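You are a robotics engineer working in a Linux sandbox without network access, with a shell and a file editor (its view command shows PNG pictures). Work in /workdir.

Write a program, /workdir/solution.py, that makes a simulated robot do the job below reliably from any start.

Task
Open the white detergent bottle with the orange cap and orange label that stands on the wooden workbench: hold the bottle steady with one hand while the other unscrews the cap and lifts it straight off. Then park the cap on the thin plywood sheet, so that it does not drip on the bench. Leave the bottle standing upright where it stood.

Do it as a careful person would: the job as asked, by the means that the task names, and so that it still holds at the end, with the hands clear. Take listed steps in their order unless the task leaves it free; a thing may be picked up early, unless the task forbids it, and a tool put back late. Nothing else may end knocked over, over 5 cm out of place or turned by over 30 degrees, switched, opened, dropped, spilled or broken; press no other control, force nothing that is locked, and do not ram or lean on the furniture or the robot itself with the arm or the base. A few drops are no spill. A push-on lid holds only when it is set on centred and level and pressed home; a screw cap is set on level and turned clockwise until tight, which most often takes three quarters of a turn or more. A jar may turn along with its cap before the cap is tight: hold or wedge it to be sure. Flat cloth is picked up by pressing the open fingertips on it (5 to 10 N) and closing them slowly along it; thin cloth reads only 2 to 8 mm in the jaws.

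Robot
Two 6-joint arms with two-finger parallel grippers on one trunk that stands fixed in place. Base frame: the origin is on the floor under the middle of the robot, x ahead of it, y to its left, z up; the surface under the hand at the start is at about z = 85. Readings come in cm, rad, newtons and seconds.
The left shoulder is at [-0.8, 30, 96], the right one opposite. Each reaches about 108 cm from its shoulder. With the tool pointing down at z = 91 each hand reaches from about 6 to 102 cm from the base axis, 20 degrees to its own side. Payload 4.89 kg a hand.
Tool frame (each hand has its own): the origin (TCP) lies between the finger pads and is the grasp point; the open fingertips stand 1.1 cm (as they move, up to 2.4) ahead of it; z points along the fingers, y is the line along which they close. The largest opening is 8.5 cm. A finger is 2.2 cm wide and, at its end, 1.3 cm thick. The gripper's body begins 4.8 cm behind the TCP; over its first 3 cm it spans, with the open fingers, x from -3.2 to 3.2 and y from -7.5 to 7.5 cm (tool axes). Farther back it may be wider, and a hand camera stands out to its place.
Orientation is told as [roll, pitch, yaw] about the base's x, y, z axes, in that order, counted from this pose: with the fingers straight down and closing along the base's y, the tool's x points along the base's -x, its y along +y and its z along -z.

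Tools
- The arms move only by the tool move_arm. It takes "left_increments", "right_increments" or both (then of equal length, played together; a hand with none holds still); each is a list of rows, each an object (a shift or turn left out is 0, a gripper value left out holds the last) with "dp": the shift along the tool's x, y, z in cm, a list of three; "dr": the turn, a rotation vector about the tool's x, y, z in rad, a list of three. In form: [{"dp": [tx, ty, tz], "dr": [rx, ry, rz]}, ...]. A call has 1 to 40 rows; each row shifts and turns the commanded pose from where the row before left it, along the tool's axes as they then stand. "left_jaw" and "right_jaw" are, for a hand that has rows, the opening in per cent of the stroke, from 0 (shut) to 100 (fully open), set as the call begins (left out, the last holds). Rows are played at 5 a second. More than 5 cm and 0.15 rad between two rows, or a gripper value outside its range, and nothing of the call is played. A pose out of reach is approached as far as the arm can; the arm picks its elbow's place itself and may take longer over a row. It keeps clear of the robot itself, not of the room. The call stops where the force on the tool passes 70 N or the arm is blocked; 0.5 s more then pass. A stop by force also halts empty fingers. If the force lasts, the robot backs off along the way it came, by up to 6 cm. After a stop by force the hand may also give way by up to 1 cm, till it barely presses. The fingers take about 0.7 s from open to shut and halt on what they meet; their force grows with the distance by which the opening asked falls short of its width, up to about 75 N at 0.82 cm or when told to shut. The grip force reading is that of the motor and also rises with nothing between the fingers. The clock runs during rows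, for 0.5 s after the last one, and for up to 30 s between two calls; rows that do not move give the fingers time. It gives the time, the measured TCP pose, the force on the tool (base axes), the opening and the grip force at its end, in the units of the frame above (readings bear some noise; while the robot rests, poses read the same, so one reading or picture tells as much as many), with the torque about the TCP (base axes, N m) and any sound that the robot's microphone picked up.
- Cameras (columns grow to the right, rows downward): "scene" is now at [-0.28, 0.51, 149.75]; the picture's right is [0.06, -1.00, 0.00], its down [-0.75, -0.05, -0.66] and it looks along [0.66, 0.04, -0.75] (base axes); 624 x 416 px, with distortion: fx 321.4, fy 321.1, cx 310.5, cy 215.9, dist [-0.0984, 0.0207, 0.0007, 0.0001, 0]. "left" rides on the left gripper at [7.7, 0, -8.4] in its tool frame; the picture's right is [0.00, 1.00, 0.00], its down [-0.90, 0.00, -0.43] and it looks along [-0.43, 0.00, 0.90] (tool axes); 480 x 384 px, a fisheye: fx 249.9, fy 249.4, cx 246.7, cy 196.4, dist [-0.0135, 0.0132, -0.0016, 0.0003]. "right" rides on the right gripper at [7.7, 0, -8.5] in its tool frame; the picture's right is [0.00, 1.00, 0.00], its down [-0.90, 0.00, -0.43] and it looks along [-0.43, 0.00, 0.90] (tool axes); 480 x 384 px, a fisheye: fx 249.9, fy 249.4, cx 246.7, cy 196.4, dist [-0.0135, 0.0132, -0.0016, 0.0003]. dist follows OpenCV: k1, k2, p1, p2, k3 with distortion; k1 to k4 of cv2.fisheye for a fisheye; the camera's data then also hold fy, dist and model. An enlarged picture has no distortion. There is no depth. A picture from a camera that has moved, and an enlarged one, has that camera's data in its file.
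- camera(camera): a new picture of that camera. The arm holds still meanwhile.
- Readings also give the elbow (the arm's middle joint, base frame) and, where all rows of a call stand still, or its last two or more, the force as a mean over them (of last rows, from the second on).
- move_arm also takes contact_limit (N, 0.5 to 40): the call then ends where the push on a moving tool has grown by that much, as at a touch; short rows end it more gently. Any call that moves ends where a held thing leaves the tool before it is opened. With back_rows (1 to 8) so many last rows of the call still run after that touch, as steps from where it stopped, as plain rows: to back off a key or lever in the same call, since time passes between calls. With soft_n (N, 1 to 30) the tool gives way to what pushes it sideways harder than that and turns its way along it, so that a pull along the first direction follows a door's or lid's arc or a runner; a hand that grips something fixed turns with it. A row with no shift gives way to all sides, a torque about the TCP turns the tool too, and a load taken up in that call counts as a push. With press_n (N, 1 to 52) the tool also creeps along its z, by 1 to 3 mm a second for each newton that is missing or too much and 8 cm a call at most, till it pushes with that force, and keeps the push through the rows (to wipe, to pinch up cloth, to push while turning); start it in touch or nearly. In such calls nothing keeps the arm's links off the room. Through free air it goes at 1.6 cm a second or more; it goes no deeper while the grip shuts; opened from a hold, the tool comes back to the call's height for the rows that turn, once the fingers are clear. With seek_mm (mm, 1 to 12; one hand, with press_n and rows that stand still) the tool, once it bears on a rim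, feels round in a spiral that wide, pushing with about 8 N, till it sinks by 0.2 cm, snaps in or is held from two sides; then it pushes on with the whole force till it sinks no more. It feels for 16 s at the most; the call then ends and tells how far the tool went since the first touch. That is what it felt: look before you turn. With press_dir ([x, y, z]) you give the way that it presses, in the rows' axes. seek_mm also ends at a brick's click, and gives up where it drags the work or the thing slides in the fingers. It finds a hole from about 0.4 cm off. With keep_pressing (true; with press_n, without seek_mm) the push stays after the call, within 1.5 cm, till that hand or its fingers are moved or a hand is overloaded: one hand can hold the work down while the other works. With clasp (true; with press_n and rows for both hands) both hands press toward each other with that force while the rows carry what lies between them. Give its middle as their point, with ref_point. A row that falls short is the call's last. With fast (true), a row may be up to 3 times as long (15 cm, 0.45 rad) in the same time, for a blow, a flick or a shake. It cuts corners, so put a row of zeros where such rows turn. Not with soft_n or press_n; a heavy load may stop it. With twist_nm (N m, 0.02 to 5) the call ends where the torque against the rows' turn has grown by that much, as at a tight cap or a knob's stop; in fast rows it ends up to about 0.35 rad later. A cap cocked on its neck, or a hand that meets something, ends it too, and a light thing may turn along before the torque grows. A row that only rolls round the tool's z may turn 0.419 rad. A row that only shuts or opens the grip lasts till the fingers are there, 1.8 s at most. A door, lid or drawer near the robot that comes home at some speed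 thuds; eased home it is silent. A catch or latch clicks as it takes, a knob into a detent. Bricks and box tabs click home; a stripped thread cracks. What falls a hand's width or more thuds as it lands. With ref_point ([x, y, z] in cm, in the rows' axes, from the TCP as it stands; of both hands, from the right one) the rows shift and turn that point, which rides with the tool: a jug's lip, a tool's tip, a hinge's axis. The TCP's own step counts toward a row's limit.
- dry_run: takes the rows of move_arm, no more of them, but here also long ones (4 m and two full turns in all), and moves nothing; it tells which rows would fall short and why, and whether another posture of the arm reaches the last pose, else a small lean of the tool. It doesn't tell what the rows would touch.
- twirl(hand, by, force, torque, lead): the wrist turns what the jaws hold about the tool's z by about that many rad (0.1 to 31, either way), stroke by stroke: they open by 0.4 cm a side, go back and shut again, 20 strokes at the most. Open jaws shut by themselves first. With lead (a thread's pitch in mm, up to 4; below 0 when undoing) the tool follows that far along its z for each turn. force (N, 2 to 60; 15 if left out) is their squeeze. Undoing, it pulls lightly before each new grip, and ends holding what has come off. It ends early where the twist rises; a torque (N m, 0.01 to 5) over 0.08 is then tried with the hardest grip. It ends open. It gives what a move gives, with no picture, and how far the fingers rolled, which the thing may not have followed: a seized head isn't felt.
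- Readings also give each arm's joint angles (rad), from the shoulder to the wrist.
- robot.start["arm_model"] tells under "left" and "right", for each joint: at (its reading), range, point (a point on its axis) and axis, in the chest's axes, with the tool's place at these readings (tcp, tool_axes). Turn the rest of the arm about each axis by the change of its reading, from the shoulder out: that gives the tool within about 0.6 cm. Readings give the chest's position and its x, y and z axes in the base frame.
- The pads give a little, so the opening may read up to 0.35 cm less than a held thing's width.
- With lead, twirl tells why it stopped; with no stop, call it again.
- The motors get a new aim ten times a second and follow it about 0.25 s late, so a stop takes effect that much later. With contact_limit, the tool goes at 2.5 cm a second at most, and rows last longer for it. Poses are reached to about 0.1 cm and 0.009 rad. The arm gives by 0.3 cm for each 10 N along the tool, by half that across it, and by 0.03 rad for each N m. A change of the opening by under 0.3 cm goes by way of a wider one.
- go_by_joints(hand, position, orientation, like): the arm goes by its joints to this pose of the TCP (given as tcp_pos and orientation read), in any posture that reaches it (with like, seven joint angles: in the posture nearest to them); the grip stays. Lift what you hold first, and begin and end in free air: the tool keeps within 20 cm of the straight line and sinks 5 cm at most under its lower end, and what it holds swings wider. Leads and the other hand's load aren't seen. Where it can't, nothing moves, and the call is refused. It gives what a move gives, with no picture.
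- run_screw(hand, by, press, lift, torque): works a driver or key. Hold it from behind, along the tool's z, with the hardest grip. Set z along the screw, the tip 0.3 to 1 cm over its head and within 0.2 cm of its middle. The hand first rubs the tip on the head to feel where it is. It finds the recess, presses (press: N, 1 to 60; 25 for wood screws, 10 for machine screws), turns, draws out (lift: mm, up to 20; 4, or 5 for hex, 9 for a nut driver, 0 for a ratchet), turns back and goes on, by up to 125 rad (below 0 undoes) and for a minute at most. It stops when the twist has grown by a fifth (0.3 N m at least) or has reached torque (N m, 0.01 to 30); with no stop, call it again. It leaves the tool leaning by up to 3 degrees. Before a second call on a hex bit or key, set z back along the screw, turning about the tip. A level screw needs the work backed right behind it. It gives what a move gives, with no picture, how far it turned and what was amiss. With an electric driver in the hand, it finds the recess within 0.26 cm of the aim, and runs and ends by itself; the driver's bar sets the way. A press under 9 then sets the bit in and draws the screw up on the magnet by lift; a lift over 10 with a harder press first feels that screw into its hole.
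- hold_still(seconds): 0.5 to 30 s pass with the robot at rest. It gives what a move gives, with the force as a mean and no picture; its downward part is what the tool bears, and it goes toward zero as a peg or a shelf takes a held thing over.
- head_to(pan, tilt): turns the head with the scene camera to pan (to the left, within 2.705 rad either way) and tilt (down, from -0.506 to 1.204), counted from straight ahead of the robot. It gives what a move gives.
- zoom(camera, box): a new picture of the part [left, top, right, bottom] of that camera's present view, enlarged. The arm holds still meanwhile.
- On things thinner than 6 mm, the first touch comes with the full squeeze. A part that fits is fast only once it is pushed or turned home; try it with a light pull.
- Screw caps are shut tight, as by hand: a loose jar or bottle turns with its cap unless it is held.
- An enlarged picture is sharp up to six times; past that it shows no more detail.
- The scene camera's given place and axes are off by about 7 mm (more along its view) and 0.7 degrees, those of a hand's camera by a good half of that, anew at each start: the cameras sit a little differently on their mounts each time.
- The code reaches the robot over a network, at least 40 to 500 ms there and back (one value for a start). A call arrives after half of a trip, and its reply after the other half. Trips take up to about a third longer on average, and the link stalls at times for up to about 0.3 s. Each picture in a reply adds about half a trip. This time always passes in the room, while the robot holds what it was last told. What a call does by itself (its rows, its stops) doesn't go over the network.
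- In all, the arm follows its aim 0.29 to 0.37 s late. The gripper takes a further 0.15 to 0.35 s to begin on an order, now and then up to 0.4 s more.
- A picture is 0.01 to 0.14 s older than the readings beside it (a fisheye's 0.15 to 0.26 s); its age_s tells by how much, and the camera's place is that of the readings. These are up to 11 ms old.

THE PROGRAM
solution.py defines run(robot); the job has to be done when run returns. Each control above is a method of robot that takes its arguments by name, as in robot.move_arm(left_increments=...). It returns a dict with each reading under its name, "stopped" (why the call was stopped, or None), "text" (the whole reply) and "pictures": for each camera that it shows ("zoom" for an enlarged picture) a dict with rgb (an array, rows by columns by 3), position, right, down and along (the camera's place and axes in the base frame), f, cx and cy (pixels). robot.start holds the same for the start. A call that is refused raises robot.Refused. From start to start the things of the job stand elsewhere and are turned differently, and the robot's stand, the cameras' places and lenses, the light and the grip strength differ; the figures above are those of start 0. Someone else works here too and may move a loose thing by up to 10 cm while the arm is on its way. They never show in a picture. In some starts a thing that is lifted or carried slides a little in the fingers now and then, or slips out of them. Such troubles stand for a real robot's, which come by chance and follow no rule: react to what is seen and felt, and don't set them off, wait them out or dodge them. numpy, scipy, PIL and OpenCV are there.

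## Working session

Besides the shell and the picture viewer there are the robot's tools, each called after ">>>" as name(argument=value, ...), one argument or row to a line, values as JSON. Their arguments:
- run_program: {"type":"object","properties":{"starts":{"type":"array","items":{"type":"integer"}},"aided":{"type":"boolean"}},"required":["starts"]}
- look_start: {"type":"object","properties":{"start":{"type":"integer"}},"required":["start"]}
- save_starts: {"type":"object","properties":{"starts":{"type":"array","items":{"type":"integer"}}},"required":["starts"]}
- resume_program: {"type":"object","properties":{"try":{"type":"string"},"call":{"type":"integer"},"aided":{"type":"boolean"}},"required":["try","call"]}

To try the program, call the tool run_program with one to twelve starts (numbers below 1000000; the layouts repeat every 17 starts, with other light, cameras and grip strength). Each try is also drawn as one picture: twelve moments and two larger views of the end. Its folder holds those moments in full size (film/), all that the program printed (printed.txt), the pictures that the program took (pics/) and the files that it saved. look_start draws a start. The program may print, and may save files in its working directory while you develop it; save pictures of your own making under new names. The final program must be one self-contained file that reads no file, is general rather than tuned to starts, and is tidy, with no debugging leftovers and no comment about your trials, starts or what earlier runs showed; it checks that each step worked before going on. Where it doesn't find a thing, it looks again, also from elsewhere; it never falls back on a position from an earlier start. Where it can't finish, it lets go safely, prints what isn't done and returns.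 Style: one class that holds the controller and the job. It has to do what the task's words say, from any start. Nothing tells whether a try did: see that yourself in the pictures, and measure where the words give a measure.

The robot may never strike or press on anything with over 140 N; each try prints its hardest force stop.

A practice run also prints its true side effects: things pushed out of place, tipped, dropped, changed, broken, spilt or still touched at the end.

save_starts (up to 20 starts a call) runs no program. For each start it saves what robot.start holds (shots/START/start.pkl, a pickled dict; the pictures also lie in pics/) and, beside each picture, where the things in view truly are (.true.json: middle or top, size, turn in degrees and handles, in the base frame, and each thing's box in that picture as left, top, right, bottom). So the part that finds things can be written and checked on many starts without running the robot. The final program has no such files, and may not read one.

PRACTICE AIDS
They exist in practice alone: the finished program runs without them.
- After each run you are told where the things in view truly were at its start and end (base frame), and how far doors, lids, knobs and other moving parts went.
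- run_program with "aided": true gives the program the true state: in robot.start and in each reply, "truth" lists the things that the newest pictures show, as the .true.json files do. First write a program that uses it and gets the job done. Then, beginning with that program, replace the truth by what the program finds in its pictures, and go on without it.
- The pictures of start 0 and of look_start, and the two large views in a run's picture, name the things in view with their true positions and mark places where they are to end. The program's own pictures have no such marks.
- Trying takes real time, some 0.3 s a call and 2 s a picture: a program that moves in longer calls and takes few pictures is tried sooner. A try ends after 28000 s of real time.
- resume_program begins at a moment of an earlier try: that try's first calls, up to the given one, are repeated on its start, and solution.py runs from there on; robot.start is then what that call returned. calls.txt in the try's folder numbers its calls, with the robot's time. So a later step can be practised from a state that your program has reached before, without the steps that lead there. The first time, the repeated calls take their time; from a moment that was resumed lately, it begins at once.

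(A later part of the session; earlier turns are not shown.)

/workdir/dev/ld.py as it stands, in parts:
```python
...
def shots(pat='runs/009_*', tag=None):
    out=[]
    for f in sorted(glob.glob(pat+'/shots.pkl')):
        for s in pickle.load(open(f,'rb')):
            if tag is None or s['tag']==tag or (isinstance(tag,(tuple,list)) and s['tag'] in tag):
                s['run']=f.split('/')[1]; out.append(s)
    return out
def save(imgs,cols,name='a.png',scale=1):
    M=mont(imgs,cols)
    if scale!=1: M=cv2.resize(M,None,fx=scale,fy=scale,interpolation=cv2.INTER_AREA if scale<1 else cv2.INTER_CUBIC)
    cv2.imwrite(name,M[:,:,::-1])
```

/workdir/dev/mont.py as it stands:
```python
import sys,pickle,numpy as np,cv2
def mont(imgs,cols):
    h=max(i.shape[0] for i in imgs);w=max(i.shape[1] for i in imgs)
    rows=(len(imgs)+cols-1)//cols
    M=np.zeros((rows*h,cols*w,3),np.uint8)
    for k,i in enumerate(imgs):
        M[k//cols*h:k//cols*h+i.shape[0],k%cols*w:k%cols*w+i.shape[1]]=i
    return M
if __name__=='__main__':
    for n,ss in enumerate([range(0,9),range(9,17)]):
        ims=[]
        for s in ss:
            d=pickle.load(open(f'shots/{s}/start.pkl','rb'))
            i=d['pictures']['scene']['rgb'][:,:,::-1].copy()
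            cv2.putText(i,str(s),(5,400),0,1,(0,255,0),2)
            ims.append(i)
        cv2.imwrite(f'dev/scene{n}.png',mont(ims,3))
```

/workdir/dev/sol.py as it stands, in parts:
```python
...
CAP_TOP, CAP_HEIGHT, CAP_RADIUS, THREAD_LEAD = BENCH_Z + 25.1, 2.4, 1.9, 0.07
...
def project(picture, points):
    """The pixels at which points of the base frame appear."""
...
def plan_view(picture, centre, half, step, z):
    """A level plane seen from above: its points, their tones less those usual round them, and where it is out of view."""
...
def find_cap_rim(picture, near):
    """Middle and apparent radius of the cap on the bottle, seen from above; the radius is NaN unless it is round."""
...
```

```bash
cd /workdir; cat runs/012_start0/log.txt
```

```text
left t 3.5 [ 32.98  41.95 127.06  -0.     1.57] F [0.2, -0.7, 0.9] Mz 0.01 gap 8.51 0.2 err 0.08 None 
right t 5.6 [ 32.99 -42.   126.93   0.     1.57] F [-0.2, 0.4, -1.2] Mz 0.02 gap 8.49 0.0 err 0.07 None 
   truth ('det', [59.9, -26.6, 97.4], -65.0, 0) ('lid', [59.9, -26.6, 108.9], -65.0, 0)
find_sheet (array([88.46, 22.01], dtype=float32), np.float64(0.2792526803190927), np.float32(0.88437533))
   truth ('det', [59.9, -26.6, 97.4], -65.0, 0) ('lid', [59.9, -26.6, 108.9], -65.0, 0)
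find_sheet (array([88.36, 21.47], dtype=float32), np.float64(0.2792526803190927), np.float32(1.0732129))
SHEET scene [array([88.36, 21.47], dtype=float32), np.float64(0.2792526803190927)]
right t 14.4 [ 33.01 -42.   127.03   0.     1.57] F [0.2, 0.4, 0.7] Mz -0.02 gap 8.49 0.0 err 0.03 None 
   truth ('det', [59.9, -26.6, 97.4], -65.0, 0) ('lid', [59.9, -26.6, 108.9], -65.0, 0)
right t 20.0 [ 52.1  -17.6  117.16   2.25   1.57] F [0.4, -0.5, -0.5] Mz -0.04 gap 8.49 0.0 err 0.10 None 
   truth ('det', [59.9, -26.6, 97.4], -65.0, 0) ('lid', [59.9, -26.6, 108.9], -65.0, 0)
right t 21.2 [ 55.59 -20.33 117.09   2.18   1.57] F [-0.8, -1.0, 0.1] Mz -0.03 gap 8.49 0.0 err 0.01 None 
   truth ('det', [59.9, -26.6, 97.4], -65.0, 0) ('lid', [59.9, -26.6, 108.9], -65.0, 0)
right t 28.1 [ 59.64 -34.33 117.14  -1.63   1.57] F [-0.2, 0.6, 0.0] Mz 0.02 gap 8.49 0.0 err 0.07 None 
   truth ('det', [59.9, -26.6, 97.4], -65.0, 0) ('lid', [59.9, -26.6, 108.9], -65.0, 0)
right t 34.9 [ 55.47 -20.37 117.13   2.18   1.57] F [0.5, 0.4, -0.9] Mz 0.0 gap 8.49 0.0 err 0.13 None 
   truth ('det', [59.9, -26.6, 97.4], -65.0, 0) ('lid', [59.9, -26.6, 108.9], -65.0, 0)
SURVEY True [ 57.  -23.6] [ 59.96 -26.5 ] 115.0 [-0.7  -0.02  0.76]
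right t 37.5 [ 55.45 -20.29 117.15   2.18   1.57] F [-0.5, 0.3, -0.2] Mz 0.01 gap 5.91 0.2 jaw 70
right t 39.5 [ 60.06 -26.87 117.28   1.68   1.22] F [0.5, -0.5, 0.5] Mz -0.01 gap 5.91 0.0 err 0.08 None 
   truth ('det', [59.9, -26.6, 97.4], -65.0, 0) ('lid', [59.9, -26.6, 108.9], -65.0, 0)
CAP BELOW [ 59.95 -26.36]
left t 44.0 [ 46.44  -9.28 121.03  -0.9    0.35] F [0.4, -0.1, -0.4] Mz -0.03 gap 8.51 0.2 err 0.12 None 
   truth ('det', [59.9, -26.6, 97.4], -65.0, 0) ('lid', [59.9, -26.6, 108.9], -65.0, 0)
CAP BELOW [ 59.94 -26.34]
left t 47.7 [ 47.67 -10.84 114.22  -0.9    0.34] F [0.6, 0.6, -0.5] Mz -0.01 gap 8.51 0.1 err 0.15 None 
   truth ('det', [59.9, -26.6, 97.4], -65.0, 0) ('lid', [59.9, -26.6, 108.9], -65.0, 0)
CAP BELOW [ 59.91 -26.29]
left t 51.4 [ 48.55 -12.15 107.21  -0.9    0.34] F [-0.3, -0.1, 1.0] Mz 0.03 gap 8.51 0.1 err 0.10 None 
   truth ('det', [59.9, -26.6, 97.4], -65.0, 0) ('lid', [59.9, -26.6, 108.9], -65.0, 0)
CAP BELOW [ 59.92 -26.29]
left t 55.1 [ 49.77 -13.56 100.33  -0.9    0.36] F [0.4, 0.3, 0.1] Mz -0.02 gap 8.51 0.0 err 0.07 None 
   truth ('det', [59.9, -26.6, 97.4], -65.0, 0) ('lid', [59.9, -26.6, 108.9], -65.0, 0)
CAP BELOW [ 59.9  -26.28]
left t 58.6 [ 53.27 -12.12  97.48  -1.13   0.35] F [0.4, -0.5, -0.1] Mz -0.02 gap 8.51 0.1 err 0.07 None 
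   truth ('det', [59.9, -26.6, 97.4], -65.0, 0) ('lid', [59.9, -26.6, 108.9], -65.0, 0)
CAP BELOW [ 59.9  -26.27]
left t 62.3 [ 56.19 -18.6   97.46  -1.13   0.35] F [-0.3, -0.2, -0.4] Mz 0.0 gap 8.51 0.1 err 0.10 None 
   truth ('det', [59.9, -26.6, 97.4], -65.0, 0) ('lid', [59.9, -26.6, 108.9], -65.0, 0)
CAP BELOW [ 59.9  -26.25]
left t 65.9 [ 59.28 -24.92  97.57  -1.13   0.34] F [0.2, 0.8, 0.3] Mz -0.01 gap 8.51 0.0 err 0.12 None 
   truth ('det', [59.9, -26.6, 97.4], -65.0, 0) ('lid', [59.9, -26.6, 108.9], -65.0, 0)
CAP BELOW [ 59.88 -26.21]
left t 68.4 [ 59.23 -24.91  97.58  -1.14   0.34] F [-0.6, 0.0, 2.6] Mz 0.02 gap 6.15 73.7 jaw 0
   truth ('det', [60.0, -26.6, 97.4], -64.0, 0) ('lid', [60.1, -26.5, 109.0], -64.0, 0)
CAP BELOW [ 60.02 -26.15]
CLOSE IN True [ 60.02 -26.29]
right t 73.6 [ 59.84 -25.9  117.37  -1.12   1.22] F [0.0, 0.9, 0.6] Mz -0.01 gap 5.91 0.0 err 0.06 None 
right t 77.3 [ 59.9  -25.94 110.37  -1.12   1.22] F [0.4, 0.5, 0.1] Mz -0.02 gap 5.91 0.1 err 0.05 None 
right t 78.2 [ 59.8  -25.94 110.31  -1.12   1.22] F [0.7, 0.2, -0.1] Mz -0.01 gap 5.91 0.1 err 0.07 None 
right t 79.9 [ 59.78 -25.93 110.33  -1.12   1.22] F [-0.8, -0.4, 0.1] Mz 0.01 gap 3.87 75.2 jaw 0
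right t 83.6 [ 59.78 -26.06 110.36  -0.62   1.23] F [-3.1, 0.8, 0.0] Mz -0.08 gap 3.87 75.1 err 0.06 None 
right t 88.9 [ 60.01 -26.83 110.57   1.68   1.23] F [2.2, -5.3, -0.2] Mz -0.08 gap 3.87 74.7 err 0.18 None 
right t 90.3 [ 60.   -26.83 110.8    1.68   1.24] F [2.3, -3.6, -12.3] Mz -0.02 gap 3.87 74.7 err 0.47 None 
right t 92.4 [ 60.03 -26.88 110.69   1.68   1.23] F [1.6, -3.4, -10.7] Mz -0.03 gap 3.87 74.0 err 0.13 None 
right t 94.5 [ 60.12 -26.94 110.57   1.68   1.23] F [1.0, -0.9, -0.3] Mz 0.01 gap 5.97 0.1 jaw 70
right t 101.0 [ 59.7  -25.67 110.75  -1.12   1.23] F [-0.1, 0.2, 0.6] Mz -0.02 gap 5.97 0.1 err 0.53 None 
right t 101.9 [ 59.92 -25.95 110.54  -1.12   1.22] F [-0.3, 0.1, -0.4] Mz 0.03 gap 5.97 0.0 err 0.06 None 
right t 104.0 [ 59.88 -25.96 110.56  -1.12   1.22] F [-0.4, -0.5, -0.5] Mz 0.0 gap 3.91 72.6 jaw 0
right t 107.7 [ 59.72 -26.03 110.61  -0.62   1.22] F [-1.7, -2.1, 2.9] Mz -0.08 gap 3.91 72.3 err 0.06 None 
right t 113.0 [ 60.11 -26.81 110.76   1.68   1.22] F [1.4, -4.3, 2.4] Mz 0.01 gap 3.91 72.1 err 0.16 None 
right t 114.5 [ 60.11 -26.78 111.3    1.68   1.22] F [0.5, -2.6, -1.4] Mz -0.02 gap 3.91 71.8 err 0.16 None 
right t 118.7 [ 60.04 -26.77 117.3    1.68   1.21] F [0.3, 0.0, 0.6] Mz -0.03 gap 3.91 72.5 err 0.09 None 
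right t 119.5 [ 60.03 -26.86 117.42   1.68   1.22] F [-0.4, 0.2, 0.0] Mz -0.01 gap 3.91 72.2 err 0.09 None 
left t 121.7 [ 59.32 -24.96  97.6   -1.13   0.35] F [-0.6, 0.3, 0.0] Mz -0.01 gap 8.46 0.0 jaw 100
left t 132.8 [ 32.98  42.4  126.75   0.     1.57] F [-1.2, -1.3, 0.9] Mz -0.02 gap 8.49 0.1 err 0.47 None 
PARK [82.06 13.24 87.93  0.63  1.22] 8.82377752805376
right t 146.2 [81.8  13.39 90.44  0.63  1.22] F [0.4, 0.2, 0.2] Mz -0.03 gap 3.87 70.3 err 0.29 None 
right t 149.3 [81.98 13.17 87.81  0.63  1.22] F [-0.2, 0.7, 0.2] Mz -0.02 gap 3.87 70.1 err 1.08 stopped in row 13 (right hand): the force on the tool changed by as much as was asked; the commanded pose now lies on the row's line, as far along as the tool got 
right t 150.6 [81.99 13.18 87.8   0.63  1.22] F [0.1, -0.4, -0.3] Mz 0.01 gap 5.96 0.1 jaw 70
right t 152.7 [82.03 13.19 94.67  0.63  1.22] F [0.7, 0.6, 1.2] Mz 0.0 gap 5.96 0.0 err 0.05 None 
right t 165.2 [ 32.49 -41.53 127.02  -0.     1.57] F [0.0, -0.2, 0.0] Mz -0.03 gap 5.96 0.1 err 0.69 None 
   truth ('det', [60.1, -26.6, 97.4], -64.0, 0) ('lid', [82.4, 13.5, 86.5], -169.0, 0)
find_sheet (array([88.85, 22.12], dtype=float32), np.float64(0.2792526803190927), np.float32(0.70771384))
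   truth ('det', [60.1, -26.6, 97.4], -64.0, 0) ('lid', [82.4, 13.5, 86.5], -169.0, 0)
find_sheet (array([88.13, 21.92], dtype=float32), np.float64(0.2792526803190927), np.float32(1.0086167))
SHEET scene [array([88.13, 21.92], dtype=float32), np.float64(0.2792526803190927)]
LOOSE scene [79.98 14.93] 7.38770136104093
   truth ('det', [60.1, -26.6, 97.4], -64.0, 0) ('lid', [82.4, 13.5, 86.5], -169.0, 0)
```

View /workdir/runs/012_start0/film.png

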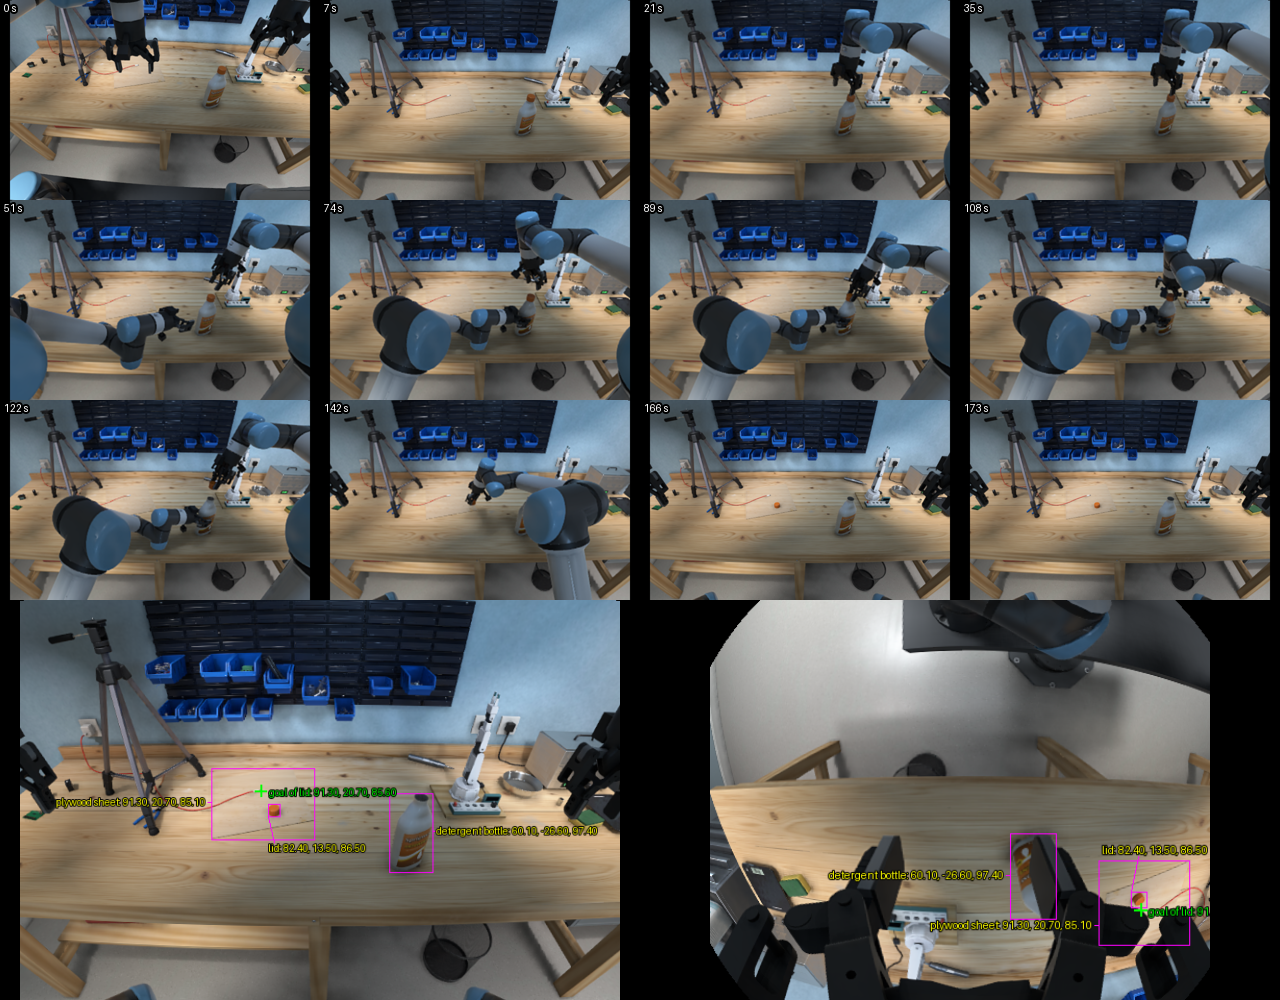

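>>> run_program(
  starts=[1,3,6,8,9,12,14,16],
  aided=true,
)

```text
start 1: the program ran to its end; ended at 167 s after 70 calls; force stops 0; side effects: none; picture: runs/013_start1/film.png
truly, at the start (base frame, cm): detergent bottle middle [62.5, -22.2, 97.4], turned 131.0 degrees; lid middle [62.5, -22.2, 108.9], turned 131.0 degrees; plywood sheet middle [91.3, 10.6, 85.1], turned -74.0 degrees
truly, at the end (base frame, cm): detergent bottle middle [62.5, -22.3, 97.4], turned 131.0 degrees; lid middle [82.4, 9.8, 86.5], turned -25.0 degrees; plywood sheet middle [91.3, 10.6, 85.1], turned -74.0 degrees
truly, parts that move: wire cutters handle turns from 0 (shut) to 22 (open) degrees: -0 at the start, -0 to -0 on the way, -0 at the end
Done: the cap lies on the sheet and the open bottle stands in its place.

start 3: the program ran to its end; ended at 188 s after 74 calls; force stops 0; side effects: none; picture: runs/013_start3/film.png
truly, at the start (base frame, cm): detergent bottle middle [64.3, -30.2, 97.4], turned 157.0 degrees; lid middle [64.3, -30.2, 108.9], turned 157.0 degrees; plywood sheet middle [86.3, 20.7, 85.1], turned -74.0 degrees
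truly, at the end (base frame, cm): detergent bottle middle [64.3, -30.3, 97.4], turned 157.0 degrees; lid middle [80.4, 10.8, 86.5], turned 70.0 degrees; plywood sheet middle [86.3, 20.7, 85.1], turned -74.0 degrees
truly, parts that move: claw finger slides from 0 (shut) to 17 (open) mm: 0 at the start, 0 to 0 on the way, 0 at the end; wrist link turns from -90 (shut) to 90 (open) degrees: 0 at the start, 0 to 0 on the way, 0 at the end; forearm link turns from -75 (shut) to 105 (open) degrees: -0 at the start, -0 to -0 on the way, -0 at the end; upper arm link turns from -90 (shut) to 90 (open) degrees: -0 at the start, -0 to -0 on the way, -0 at the end; arm power switch slides from 0 (shut) to 14 (open) mm: 0 at the start, 0 to 0 on the way, 0 at the end; curl key slides from 0 (shut) to 2 (open) mm: -0 at the start, -0 to -0 on the way, -0 at the end; home key slides from 0 (shut) to 2 (open) mm: -0 at the start, -0 to -0 on the way, -0 at the end; grip key slides from 0 (shut) to 2 (open) mm: -0 at the start, -0 to -0 on the way, -0 at the end
The cap slipped out of the fingers.
Done: the cap lies on the sheet and the open bottle stands in its place.

start 6: the program ran to its end; ended at 188 s after 78 calls; force stops 0; side effects: none; picture: runs/013_start6/film.png
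truly, at the start (base frame, cm): detergent bottle middle [50.1, -30.1, 97.4], turned -156.0 degrees; lid middle [50.1, -30.1, 108.9], turned -156.0 degrees; plywood sheet middle [86.3, 10.7, 85.1], turned -74.0 degrees
truly, at the end (base frame, cm): detergent bottle middle [50.2, -30.0, 97.4], turned -156.0 degrees; lid middle [78.4, 3.2, 86.5], turned 86.0 degrees; plywood sheet middle [86.3, 10.7, 85.1], turned -74.0 degrees
Done: the cap lies on the sheet and the open bottle stands in its place.

start 8: the program ran to its end; ended at 195 s after 78 calls; force stops 0; side effects: none; picture: runs/013_start8/film.png
truly, at the start (base frame, cm): detergent bottle middle [57.0, -22.0, 97.4], turned 146.0 degrees; lid middle [57.0, -22.0, 108.9], turned 146.0 degrees; plywood sheet middle [96.3, 10.7, 85.1], turned -74.0 degrees
truly, at the end (base frame, cm): detergent bottle middle [57.0, -22.0, 97.4], turned 146.0 degrees; lid middle [85.5, 19.7, 86.5], turned 7.0 degrees; plywood sheet middle [96.3, 10.7, 85.1], turned -74.0 degrees
truly, parts that move: wire cutters handle turns from 0 (shut) to 22 (open) degrees: -0 at the start, -0 to -0 on the way, -0 at the end
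Done: the cap lies on the sheet and the open bottle stands in its place.

start 9: the program ran to its end; ended at 216 s after 76 calls; force stops 0; side effects: none; picture: runs/013_start9/film.png
truly, at the start (base frame, cm): detergent bottle middle [54.2, -18.0, 97.4], turned 22.0 degrees; lid middle [54.2, -18.0, 108.9], turned 22.0 degrees; plywood sheet middle [91.3, 15.7, 85.1], turned -74.0 degrees
truly, at the end (base frame, cm): detergent bottle middle [54.2, -18.0, 97.4], turned 22.0 degrees; lid middle [85.1, 3.7, 86.5], turned -42.0 degrees; plywood sheet middle [91.3, 15.7, 85.1], turned -74.0 degrees
Done: the cap lies on the sheet and the open bottle stands in its place.

start 12: the program ran to its end; ended at 173 s after 73 calls; force stops 0; side effects: none; picture: runs/013_start12/film.png
truly, at the start (base frame, cm): detergent bottle middle [56.5, 3.1, 97.4], turned -164.0 degrees; lid middle [56.5, 3.1, 108.9], turned -164.0 degrees; plywood sheet middle [86.3, 15.6, 85.1], turned -74.0 degrees
truly, at the end (base frame, cm): detergent bottle middle [56.5, 3.2, 97.4], turned -164.0 degrees; lid middle [78.1, 17.6, 86.5], turned 124.0 degrees; plywood sheet middle [86.3, 15.6, 85.1], turned -74.0 degrees
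truly, parts that move: wire cutters handle turns from 0 (shut) to 22 (open) degrees: -0 at the start, -0 to -0 on the way, -0 at the end
Done: the cap lies on the sheet and the open bottle stands in its place.

start 14: the program ran to its end; ended at 239 s after 95 calls; force stops 0; side effects: none; picture: runs/013_start14/film.png
truly, at the start (base frame, cm): detergent bottle middle [51.9, -46.1, 97.4], turned 161.0 degrees; lid middle [51.9, -46.1, 108.9], turned 161.0 degrees; plywood sheet middle [91.3, 10.6, 85.1], turned -74.0 degrees
truly, at the end (base frame, cm): detergent bottle middle [51.9, -46.1, 97.4], turned 161.0 degrees; lid middle [86.1, 3.2, 86.5], turned -149.0 degrees; plywood sheet middle [91.3, 10.6, 85.1], turned -74.0 degrees
truly, parts that move: claw finger slides from 0 (shut) to 17 (open) mm: 0 at the start, 0 to 0 on the way, 0 at the end; arm power switch slides from 0 (shut) to 14 (open) mm: 0 at the start, 0 to 0 on the way, 0 at the end; wrist link turns from -90 (shut) to 90 (open) degrees: 0 at the start, 0 to 0 on the way, 0 at the end; curl key slides from 0 (shut) to 2 (open) mm: -0 at the start, -0 to -0 on the way, -0 at the end; home key slides from 0 (shut) to 2 (open) mm: -0 at the start, -0 to -0 on the way, -0 at the end; grip key slides from 0 (shut) to 2 (open) mm: -0 at the start, -0 to -0 on the way, -0 at the end; turn dial turns from -70 (shut) to 70 (open) degrees: 0 at the start, 0 to 0 on the way, 0 at the end; forearm link turns from -75 (shut) to 105 (open) degrees: -0 at the start, -0 to -0 on the way, -0 at the end
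The cap slipped out of the fingers.
Done: the cap lies on the sheet and the open bottle stands in its place.

start 16: the program ran to its end; ended at 243 s after 90 calls; force stops 0; side effects: none; picture: runs/013_start16/film.png
truly, at the start (base frame, cm): detergent bottle middle [49.7, -27.1, 97.4], turned -173.0 degrees; lid middle [49.7, -27.1, 108.9], turned -173.0 degrees; plywood sheet middle [91.3, 15.7, 85.1], turned -74.0 degrees
truly, at the end (base frame, cm): detergent bottle middle [49.7, -27.1, 97.4], turned -174.0 degrees; lid middle [82.6, 15.1, 86.5], turned 96.0 degrees; plywood sheet middle [91.3, 15.7, 85.1], turned -74.0 degrees
truly, parts that move: claw finger slides from 0 (shut) to 17 (open) mm: 0 at the start, 0 to 0 on the way, 0 at the end; wrist link turns from -90 (shut) to 90 (open) degrees: 0 at the start, 0 to 0 on the way, 0 at the end; forearm link turns from -75 (shut) to 105 (open) degrees: -0 at the start, -0 to -0 on the way, -0 at the end; arm power switch slides from 0 (shut) to 14 (open) mm: 0 at the start, 0 to 0 on the way, 0 at the end; upper arm link turns from -90 (shut) to 90 (open) degrees: -0 at the start, -0 to -0 on the way, -0 at the end; curl key slides from 0 (shut) to 2 (open) mm: -0 at the start, -0 to -0 on the way, -0 at the end; home key slides from 0 (shut) to 2 (open) mm: -0 at the start, -0 to -0 on the way, -0 at the end; arm turntable turns from -135 (shut) to 135 (open) degrees: -0 at the start, -0 to -0 on the way, -0 at the end
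Done: the cap lies on the sheet and the open bottle stands in its place.
```

```bash
cd /workdir; for s in 3 14; do echo "=== $s"; sed -n '/PARK/,$p' runs/013_start$s/log.txt | cut -c1-230; done
```

```text
=== 3
PARK [80.46 11.23 87.93  0.62  1.22] 8.82281629964046
right t 161.5 [80.4  11.15 90.43  0.63  1.22] F [-1.0, 0.1, 0.4] Mz -0.01 gap 3.22 2.2 err 0.10 None 
right t 162.6 [80.39 11.13 90.35  0.63  1.22] F [0.6, 1.4, 0.5] Mz -0.05 gap 0.02 54.5 err 3.62 stopped in row 2 (right hand): the held thing left the tool; the commanded pose is now the measured one 
right t 164.4 [80.39 11.13 90.4   0.63  1.22] F [-0.8, 0.2, 0.6] Mz -0.03 gap 5.92 0.0 jaw 70
right t 166.6 [80.37 11.11 94.73  0.63  1.22] F [-0.5, -0.9, -0.4] Mz 0.01 gap 5.92 0.1 err 0.04 None 
right t 179.2 [ 33.04 -41.94 127.2    0.01   1.57] F [-0.3, 0.3, -0.2] Mz 0.05 gap 5.92 0.1 err 0.21 None 
   truth ('det', [64.3, -30.3, 97.4], 157.0, 0) ('lid', [80.4, 10.8, 86.5], 70.0, 0)
find_sheet (array([87.59, 19.26], dtype=float32), np.float64(0.2792526803190927), np.float32(0.58242583))
   truth ('det', [64.3, -30.3, 97.4], 157.0, 0) ('lid', [80.4, 10.8, 86.5], 70.0, 0)
find_sheet (array([86.73, 19.54], dtype=float32), np.float64(0.2792526803190927), np.float32(0.7804227))
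SHEET scene [array([86.73, 19.54], dtype=float32), np.float64(0.2792526803190927)]
LOOSE scene [81.6  9.9] 9.304971364185946
   truth ('det', [64.3, -30.3, 97.4], 157.0, 0) ('lid', [80.4, 10.8, 86.5], 70.0, 0)
=== 14
PARK [85.8   3.06 87.93  0.51  1.22] 8.811441106480002
right t 170.4 [ 69.87 -20.1   90.46  -0.56   1.22] F [-0.5, 0.4, 0.5] Mz 0.01 gap 0.03 58.2 err 28.11 stopped in row 40 (right hand): the held thing left the tool; the commanded pose is now the measured one 
right t 172.1 [ 69.87 -20.1   90.46  -0.56   1.22] F [-0.8, 0.8, 0.2] Mz 0.02 gap 6.0 0.1 jaw 70
right t 173.9 [ 69.77 -20.06  94.64  -0.56   1.22] F [-0.9, 0.1, -0.3] Mz 0.0 gap 6.0 0.1 err 0.12 None 
right t 182.1 [ 33.01 -42.09 127.24   0.     1.57] F [0.5, -0.5, -0.6] Mz 0.03 gap 6.0 0.2 err 0.26 None 
   truth ('det', [51.9, -46.1, 97.4], 161.0, 0) ('lid', [68.7, -21.2, 86.2], 154.0, 0)
find_sheet (array([92.44, 11.07], dtype=float32), np.float64(0.2792526803190927), np.float32(0.74242496))
   truth ('det', [51.9, -46.1, 97.4], 161.0, 0) ('lid', [68.7, -21.2, 86.2], 154.0, 0)
find_sheet (array([92.12, 11.25], dtype=float32), np.float64(0.2792526803190927), np.float32(0.90125656))
SHEET scene [array([92.12, 11.25], dtype=float32), np.float64(0.2792526803190927)]
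LOOSE scene [ 68.8  -20.46] -14.010309023123899
right t 196.8 [ 68.6  -20.16  94.76  -0.27   1.23] F [0.2, 1.2, -0.4] Mz 0.03 gap 6.0 0.0 err 0.31 None 
   truth ('det', [51.9, -46.1, 97.4], 161.0, 0) ('lid', [68.7, -21.2, 86.2], 154.0, 0)
CAP BELOW [ 68.67 -21.15]
right t 198.8 [ 68.24 -21.    95.    -0.58   1.22] F [0.9, 0.8, -1.4] Mz -0.01 gap 6.0 0.1 err 0.15 None 
   truth ('det', [51.9, -46.1, 97.4], 161.0, 0) ('lid', [68.7, -21.2, 86.2], 154.0, 0)
CAP BELOW [ 68.66 -21.13]
right t 200.4 [ 68.24 -21.    95.02  -0.58   1.22] F [0.1, 0.0, 0.3] Mz -0.03 gap 7.73 0.0 jaw 90
right t 204.1 [ 68.37 -20.89  87.83  -0.58   1.22] F [0.1, 0.0, -0.5] Mz 0.0 gap 7.73 0.1 err 0.11 None 
right t 205.8 [ 68.37 -20.89  87.82  -0.58   1.22] F [-0.7, 0.6, 0.4] Mz -0.01 gap 3.92 72.7 jaw 0
right t 207.8 [ 68.28 -20.96  90.39  -0.58   1.22] F [-0.2, 0.4, -0.6] Mz -0.02 gap 3.92 72.2 err 0.13 None 
PARK [85.8   3.06 87.93  0.51  1.22] 8.811441106480002
right t 212.8 [85.81  3.05 90.07  0.52  1.22] F [-0.5, 0.3, 0.6] Mz -0.01 gap 3.92 72.7 err 0.36 None 
right t 216.0 [85.85  3.06 87.98  0.52  1.22] F [0.9, 1.1, 0.5] Mz -0.01 gap 3.92 72.6 err 1.25 stopped in row 13 (right hand): the force on the tool changed by as much as was asked; the commanded pose now lies on the row's line, 
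right t 217.5 [85.85  3.06 87.99  0.52  1.22] F [0.0, -0.3, 0.2] Mz -0.01 gap 5.97 0.0 jaw 70
right t 219.7 [85.87  3.07 94.66  0.52  1.22] F [0.3, -1.2, 0.2] Mz 0.04 gap 5.97 0.1 err 0.05 None 
right t 231.8 [ 32.83 -41.83 127.16  -0.     1.57] F [0.3, -1.1, -0.3] Mz 0.0 gap 5.97 0.1 err 0.29 None 
   truth ('det', [51.9, -46.1, 97.4], 161.0, 0) ('lid', [86.1, 3.2, 86.5], -149.0, 0)
find_sheet (array([92.32, 11.46], dtype=float32), np.float64(0.2792526803190927), np.float32(0.57007265))
   truth ('det', [51.9, -46.1, 97.4], 161.0, 0) ('lid', [86.1, 3.2, 86.5], -149.0, 0)
find_sheet (array([91.61, 11.26], dtype=float32), np.float64(0.2792526803190927), np.float32(0.79953456))
SHEET scene [array([91.61, 11.26], dtype=float32), np.float64(0.2792526803190927)]
LOOSE scene [87.01  4.01] 10.730444094531354
   truth ('det', [51.9, -46.1, 97.4], 161.0, 0) ('lid', [86.1, 3.2, 86.5], -149.0, 0)
```

```bash
cd /workdir; for s in 1 6 8 9 12 16; do echo "=== $s"; grep -E "SURVEY|CLOSE IN|PARK|LOOSE|stopped|fell|heard" runs/013_start$s/log.txt | cut -c1-200; grep truth runs/013_start$s/log.txt | sort | uniq -c | cut -c1-150; done; ls runs/013_start6; 
```

```text
=== 1
SURVEY True [ 59.8 -21.6] [ 62.37 -22.23] 132.0 [ 0.82  0.06 -0.04]
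CLOSE IN True [ 62.29 -22.21]
PARK [81.95 10.   87.93 -0.3   1.22] 8.87000916187129
right t 143.6 [81.9  10.05 88.01 -0.3   1.22] F [-0.6, -0.3, 1.0] Mz -0.01 gap 3.9 70.0 err 1.28 stopped in row 12 (right hand): the force on the tool changed by as much as was asked; the commanded po
LOOSE scene [81.65 10.16] 8.628657419727132
     15    truth ('det', [62.5, -22.2, 97.4], 131.0, 0) ('lid', [62.5, -22.2, 108.9], 131.0, 0)
      1    truth ('det', [62.5, -22.3, 97.4], 131.0, 0) ('lid', [62.5, -22.3, 109.0], 131.0, 0)
      3    truth ('det', [62.5, -22.3, 97.4], 131.0, 0) ('lid', [82.4, 9.8, 86.5], -25.0, 0)
=== 6
SURVEY True [ 49.4 -28.8] [ 50.02 -30.13] 24.000000000000004 [-0.06  0.13 -0.04]
CLOSE IN True [ 50.01 -30.08]
PARK [77.94  2.98 87.93  0.56  1.22] 8.815690513676325
right t 165.4 [77.97  2.97 87.94  0.56  1.22] F [0.6, 0.0, 0.3] Mz 0.01 gap 3.93 62.3 err 1.21 stopped in row 13 (right hand): the force on the tool changed by as much as was asked; the commanded pose
LOOSE scene [77.12  3.9 ] 8.116920171612989
      1    truth ('det', [50.1, -30.1, 97.4], -156.0, 0) ('lid', [50.1, -30.0, 109.0], -156.0, 0)
     19    truth ('det', [50.1, -30.1, 97.4], -156.0, 0) ('lid', [50.1, -30.1, 108.9], -156.0, 0)
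      3    truth ('det', [50.2, -30.0, 97.4], -156.0, 0) ('lid', [78.4, 3.2, 86.5], 86.0, 0)
=== 8
SURVEY True [ 55.8 -19.2] [ 57.07 -21.98] 146.0 [0.15 0.12 0.02]
CLOSE IN True [ 57.06 -21.93]
PARK [84.47 19.62 87.8   0.06  0.96] 6.652569192181977
right t 170.4 [84.44 19.63 88.17  0.06  0.96] F [0.4, 0.3, 0.9] Mz -0.01 gap 3.93 68.5 err 1.57 stopped in row 11 (right hand): the force on the tool changed by as much as was asked; the commanded pos
LOOSE scene [86.35 22.77] 5.435514904554719
     19    truth ('det', [57.0, -22.0, 97.4], 146.0, 0) ('lid', [57.0, -22.0, 108.9], 146.0, 0)
      1    truth ('det', [57.0, -22.0, 97.4], 146.0, 0) ('lid', [57.0, -22.0, 109.0], 146.0, 0)
      3    truth ('det', [57.0, -22.0, 97.4], 146.0, 0) ('lid', [85.5, 19.7, 86.5], 7.0, 0)
=== 9
SURVEY True [ 53.4 -18. ] [ 54.26 -18.1 ] 22.0 [ 0.16 -0.41  0.24]
CLOSE IN True [ 54.29 -18.16]
PARK [85.1   3.45 87.93  1.42  1.22] 6.926008727368728
right t 188.5 [85.07  3.37 88.02  1.43  1.22] F [-0.2, 0.2, 0.3] Mz 0.0 gap 3.93 69.8 err 1.29 stopped in row 12 (right hand): the force on the tool changed by as much as was asked; the commanded pose
LOOSE scene [85.09  4.13] 7.569742186516958
      1    truth ('det', [54.2, -18.0, 97.4], 21.0, 0) ('lid', [54.2, -18.1, 109.0], 21.0, 0)
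     18    truth ('det', [54.2, -18.0, 97.4], 22.0, 0) ('lid', [54.2, -18.0, 108.9], 22.0, 0)
      3    truth ('det', [54.2, -18.0, 97.4], 22.0, 0) ('lid', [85.1, 3.7, 86.5], -42.0, 0)
=== 12
SURVEY True [55.  4.] [56.44  3.16] 16.0 [-0.38 -0.09  0.5 ]
CLOSE IN True [56.29  3.6 ]
PARK [78.15 17.   87.93  1.59  1.22] 10.599496802161811
right t 149.4 [78.16 17.1  88.63  1.59  1.22] F [0.3, -0.1, 0.8] Mz -0.03 gap 3.97 80.5 err 1.90 stopped in row 10 (right hand): the force on the tool changed by as much as was asked; the commanded po
LOOSE scene [77.42 18.43] 10.178721416299709
     17    truth ('det', [56.5, 3.1, 97.4], -164.0, 0) ('lid', [56.5, 3.1, 108.9], -164.0, 0)
      3    truth ('det', [56.5, 3.2, 97.4], -164.0, 0) ('lid', [78.1, 17.6, 86.5], 124.0, 0)
      1    truth ('det', [56.5, 3.3, 97.4], -164.0, 1) ('lid', [56.4, 3.5, 109.0], -164.0, 1)
=== 16
SURVEY False [ 50.2 -28. ] None None [0. 0. 0.]
SURVEY False [ 50.2 -28. ] None None [0. 0. 0.]
SURVEY True [ 50.2 -28. ] [ 49.75 -27.1 ] 6.000000000000001 [-0.04 -0.03  0.41]
CLOSE IN True [ 49.75 -27.17]
PARK [82.17 15.13 87.93  0.04  1.22] 8.408671756942224
right t 217.3 [82.2  15.05 87.86  0.04  1.22] F [1.1, 0.5, 0.1] Mz 0.02 gap 3.92 69.4 err 1.13 stopped in row 14 (right hand): the force on the tool changed by as much as was asked; the commanded pose
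LOOSE scene [83.1  14.13] 9.035068588890166
     24    truth ('det', [49.7, -27.1, 97.4], -173.0, 0) ('lid', [49.7, -27.1, 108.9], -173.0, 0)
      1    truth ('det', [49.7, -27.1, 97.4], -174.0, 0) ('lid', [49.7, -27.2, 109.0], -174.0, 0)
      3    truth ('det', [49.7, -27.1, 97.4], -174.0, 0) ('lid', [82.6, 15.1, 86.5], 96.0, 0)
calls.txt
film
film.png
log.txt
pics
printed.txt
shots.pkl
solution.py
```

```bash
cd /workdir; head -50 runs/013_start16/log.txt | cut -c1-170; cat dev/ld.py; cat > dev/t8.py <<'E'
import sys,pickle,numpy as np
sys.path.insert(0,'/workdir/dev')
from sol import *
from ld import save
S=pickle.load(open('/workdir/runs/013_start16/shots.pkl','rb'))
ims=[]
for s in S:
    if s['tag']=='survey':
        r=find_cap_rim(s,np.array([50.2,-28.]))
        print(r, s['pose'].round(2))
        px=project(s,np.array([*r[0],CAP_TOP])).astype(int)
        im=s['rgb'][max(0,px[1]-80):px[1]+80,max(0,px[0]-80):px[0]+80]
        ims.append(cv2.resize(im,(400,400),interpolation=cv2.INTER_CUBIC))
save(ims,3,'/workdir/dev/o.png')
E
cd dev; python t8.py
```

```text
left t 3.4 [ 33.02  42.03 126.9   -0.     1.57] F [0.4, 0.7, -0.6] Mz -0.05 gap 8.51 0.1 err 0.11 None 
right t 5.1 [ 33.03 -41.98 126.94  -0.     1.57] F [0.1, 0.2, -0.1] Mz -0.04 gap 8.52 0.1 err 0.07 None 
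   truth ('det', [49.7, -27.1, 97.4], -173.0, 0) ('lid', [49.7, -27.1, 108.9], -173.0, 0)
find_sheet (array([91.55, 14.15], dtype=float32), np.float64(0.2792526803190927), np.float32(0.5857632))
   truth ('det', [49.7, -27.1, 97.4], -173.0, 0) ('lid', [49.7, -27.1, 108.9], -173.0, 0)
find_sheet (array([91.55, 14.15], dtype=float32), np.float64(0.2792526803190927), np.float32(0.87221885))
SHEET scene [array([91.55, 14.15], dtype=float32), np.float64(0.2792526803190927)]
right t 13.2 [ 32.94 -42.05 127.02  -0.     1.57] F [0.0, -0.9, -0.2] Mz 0.0 gap 8.52 0.1 err 0.08 None 
   truth ('det', [49.7, -27.1, 97.4], -173.0, 0) ('lid', [49.7, -27.1, 108.9], -173.0, 0)
right t 19.2 [ 45.54 -21.72 117.     2.21   1.57] F [0.1, -1.2, -0.3] Mz 0.01 gap 8.52 0.0 err 0.16 None 
   truth ('det', [49.7, -27.1, 97.4], -173.0, 0) ('lid', [49.7, -27.1, 108.9], -173.0, 0)
right t 26.4 [ 50.05 -35.66 117.12  -1.59   1.58] F [-0.4, 0.6, -0.6] Mz -0.02 gap 8.52 0.0 err 0.05 None 
   truth ('det', [49.7, -27.1, 97.4], -173.0, 0) ('lid', [49.7, -27.1, 108.9], -173.0, 0)
right t 33.1 [ 66.1  -39.43 117.     1.81   1.57] F [0.1, -0.1, 0.1] Mz -0.02 gap 8.52 0.0 err 0.14 None 
   truth ('det', [49.7, -27.1, 97.4], -173.0, 0) ('lid', [49.7, -27.1, 108.9], -173.0, 0)
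SURVEY False [ 50.2 -28. ] None None [0. 0. 0.]
right t 37.1 [ 32.9  -42.13 126.88   0.     1.57] F [-0.4, 0.1, 0.2] Mz 0.01 gap 8.52 0.0 err 0.20 None 
   truth ('det', [49.7, -27.1, 97.4], -173.0, 0) ('lid', [49.7, -27.1, 108.9], -173.0, 0)
right t 43.1 [ 45.81 -21.74 117.     2.2    1.57] F [0.1, -0.6, -0.3] Mz 0.01 gap 8.52 0.0 err 0.22 None 
   truth ('det', [49.7, -27.1, 97.4], -173.0, 0) ('lid', [49.7, -27.1, 108.9], -173.0, 0)
right t 50.3 [ 50.01 -35.77 116.98  -1.59   1.57] F [-0.3, -0.5, -1.1] Mz 0.01 gap 8.52 0.1 err 0.14 None 
   truth ('det', [49.7, -27.1, 97.4], -173.0, 0) ('lid', [49.7, -27.1, 108.9], -173.0, 0)
right t 57.0 [ 66.09 -39.43 117.17   1.83   1.57] F [-0.2, -0.1, -0.4] Mz 0.01 gap 8.52 0.0 err 0.09 None 
   truth ('det', [49.7, -27.1, 97.4], -173.0, 0) ('lid', [49.7, -27.1, 108.9], -173.0, 0)
SURVEY False [ 50.2 -28. ] None None [0. 0. 0.]
right t 61.2 [ 33.02 -41.75 127.18  -0.     1.57] F [-0.2, 0.0, 0.8] Mz -0.03 gap 8.52 0.2 err 0.31 None 
   truth ('det', [49.7, -27.1, 97.4], -173.0, 0) ('lid', [49.7, -27.1, 108.9], -173.0, 0)
right t 67.2 [ 45.73 -22.01 116.88   2.21   1.58] F [0.4, 0.3, -0.4] Mz -0.05 gap 8.52 0.0 err 0.32 None 
   truth ('det', [49.7, -27.1, 97.4], -173.0, 0) ('lid', [49.7, -27.1, 108.9], -173.0, 0)
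right t 74.4 [ 49.96 -35.71 117.23  -1.6    1.57] F [-1.2, -0.1, -0.4] Mz -0.02 gap 8.52 0.0 err 0.15 None 
   truth ('det', [49.7, -27.1, 97.4], -173.0, 0) ('lid', [49.7, -27.1, 108.9], -173.0, 0)
right t 81.6 [ 45.56 -21.78 117.25   2.2    1.57] F [0.1, 0.3, 0.4] Mz 0.02 gap 8.52 0.0 err 0.17 None 
   truth ('det', [49.7, -27.1, 97.4], -173.0, 0) ('lid', [49.7, -27.1, 108.9], -173.0, 0)
SURVEY True [ 50.2 -28. ] [ 49.75 -27.1 ] 6.000000000000001 [-0.04 -0.03  0.41]
right t 84.2 [ 45.56 -21.79 117.25   2.2    1.57] F [-0.6, 0.2, -0.2] Mz -0.01 gap 5.92 0.1 jaw 70
right t 91.0 [ 49.69 -26.73 117.42  -1.17   1.22] F [0.7, 0.3, -1.1] Mz -0.01 gap 5.92 0.0 err 0.13 None 
   truth ('det', [49.7, -27.1, 97.4], -173.0, 0) ('lid', [49.7, -27.1, 108.9], -173.0, 0)
CAP BELOW [ 49.86 -27.24]
left t 96.0 [ 37.9   -8.64 121.17  -1.01   0.35] F [-0.4, 0.7, -0.3] Mz -0.01 gap 8.51 0.1 err 0.20 None 
   truth ('det', [49.7, -27.1, 97.4], -173.0, 0) ('lid', [49.7, -27.1, 108.9], -173.0, 0)
CAP BELOW [ 49.84 -27.23]
left t 100.2 [ 38.96 -10.27 114.25  -1.01   0.34] F [-0.3, -0.1, 0.7] Mz 0.02 gap 8.51 0.1 err 0.15 None 
   truth ('det', [49.7, -27.1, 97.4], -173.0, 0) ('lid', [49.7, -27.1, 108.9], -173.0, 0)
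CAP BELOW [ 49.85 -27.23]
left t 104.4 [ 40.02 -11.61 107.17  -1.01   0.36] F [-0.3, 0.6, 0.6] Mz -0.02 gap 8.51 0.1 err 0.09 None 
   truth ('det', [49.7, -27.1, 97.4], -173.0, 0) ('lid', [49.7, -27.1, 108.9], -173.0, 0)
CAP BELOW [ 49.86 -27.24]
left t 108.5 [ 40.92 -13.11 100.34  -1.01   0.34] F [-0.3, -0.2, 0.9] Mz 0.0 gap 8.51 0.1 err 0.08 None 
   truth ('det', [49.7, -27.1, 97.4], -173.0, 0) ('lid', [49.7, -27.1, 108.9], -173.0, 0)
CAP BELOW [ 49.85 -27.24]
import pickle,glob,numpy as np,cv2
from mont import mont
def shots(pat='runs/009_*', tag=None):
    out=[]
    for f in sorted(glob.glob(pat+'/shots.pkl')):
        for s in pickle.load(open(f,'rb')):
            if tag is None or s['tag']==tag or (isinstance(tag,(tuple,list)) and s['tag'] in tag):
                s['run']=f.split('/')[1]; out.append(s)
    return out
def save(imgs,cols,name='a.png',scale=1):
    M=mont(imgs,cols)
    if scale!=1: M=cv2.resize(M,None,fx=scale,fy=scale,interpolation=cv2.INTER_AREA if scale<1 else cv2.INTER_CUBIC)
    cv2.imwrite(name,M[:,:,::-1])
(array([ 49.75578713, -27.12845497]), np.float64(1.9505176344110688)) [ 45.54 -21.72 117.     2.21   1.57]
(array([ 68.09198622, -46.82438184]), nan) [ 50.05 -35.66 117.12  -1.59   1.58]
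(array([ 49.90548007, -26.53287799]), nan) [ 66.1  -39.43 117.     1.81   1.57]
(array([ 49.72095091, -27.16027132]), np.float64(1.9515124445434828)) [ 45.81 -21.74 117.     2.2    1.57]
(array([ 68.0514578 , -46.91373276]), nan) [ 50.01 -35.77 116.98  -1.59   1.57]
(array([ 49.84428821, -26.38171426]), nan) [ 66.09 -39.43 117.17   1.83   1.57]
(array([ 49.72493427, -27.16003922]), np.float64(1.9538442847842763)) [ 45.73 -22.01 116.88   2.21   1.58]
(array([ 49.77703324, -27.06359656]), np.float64(1.956270666918871)) [ 49.96 -35.71 117.23  -1.6    1.57]
(array([ 49.75082532, -27.15147684]), np.float64(1.94625894765762)) [ 45.56 -21.78 117.25   2.2    1.57]
```

```bash
cd /workdir/dev; cat > t8.py <<'E'
import sys,pickle,numpy as np
from sol import *
from ld import save
S=[s for s in pickle.load(open('/workdir/runs/013_start16/shots.pkl','rb')) if s['tag']=='survey']
ims=[]
for s in (S[1],S[7]):
    plane, view, un = plan_view(s, np.array([50.2,-28.]), 18, 0.2, CAP_TOP - 0.2)
    ims.append(s['rgb'])
    ims.append(cv2.resize(np.dstack([np.clip(view[...,0]*200+128,0,255).astype(np.uint8)]*3),(480,384)))
save(ims,2,'o.png')
E
python t8.py
```

```text
(no output)
```

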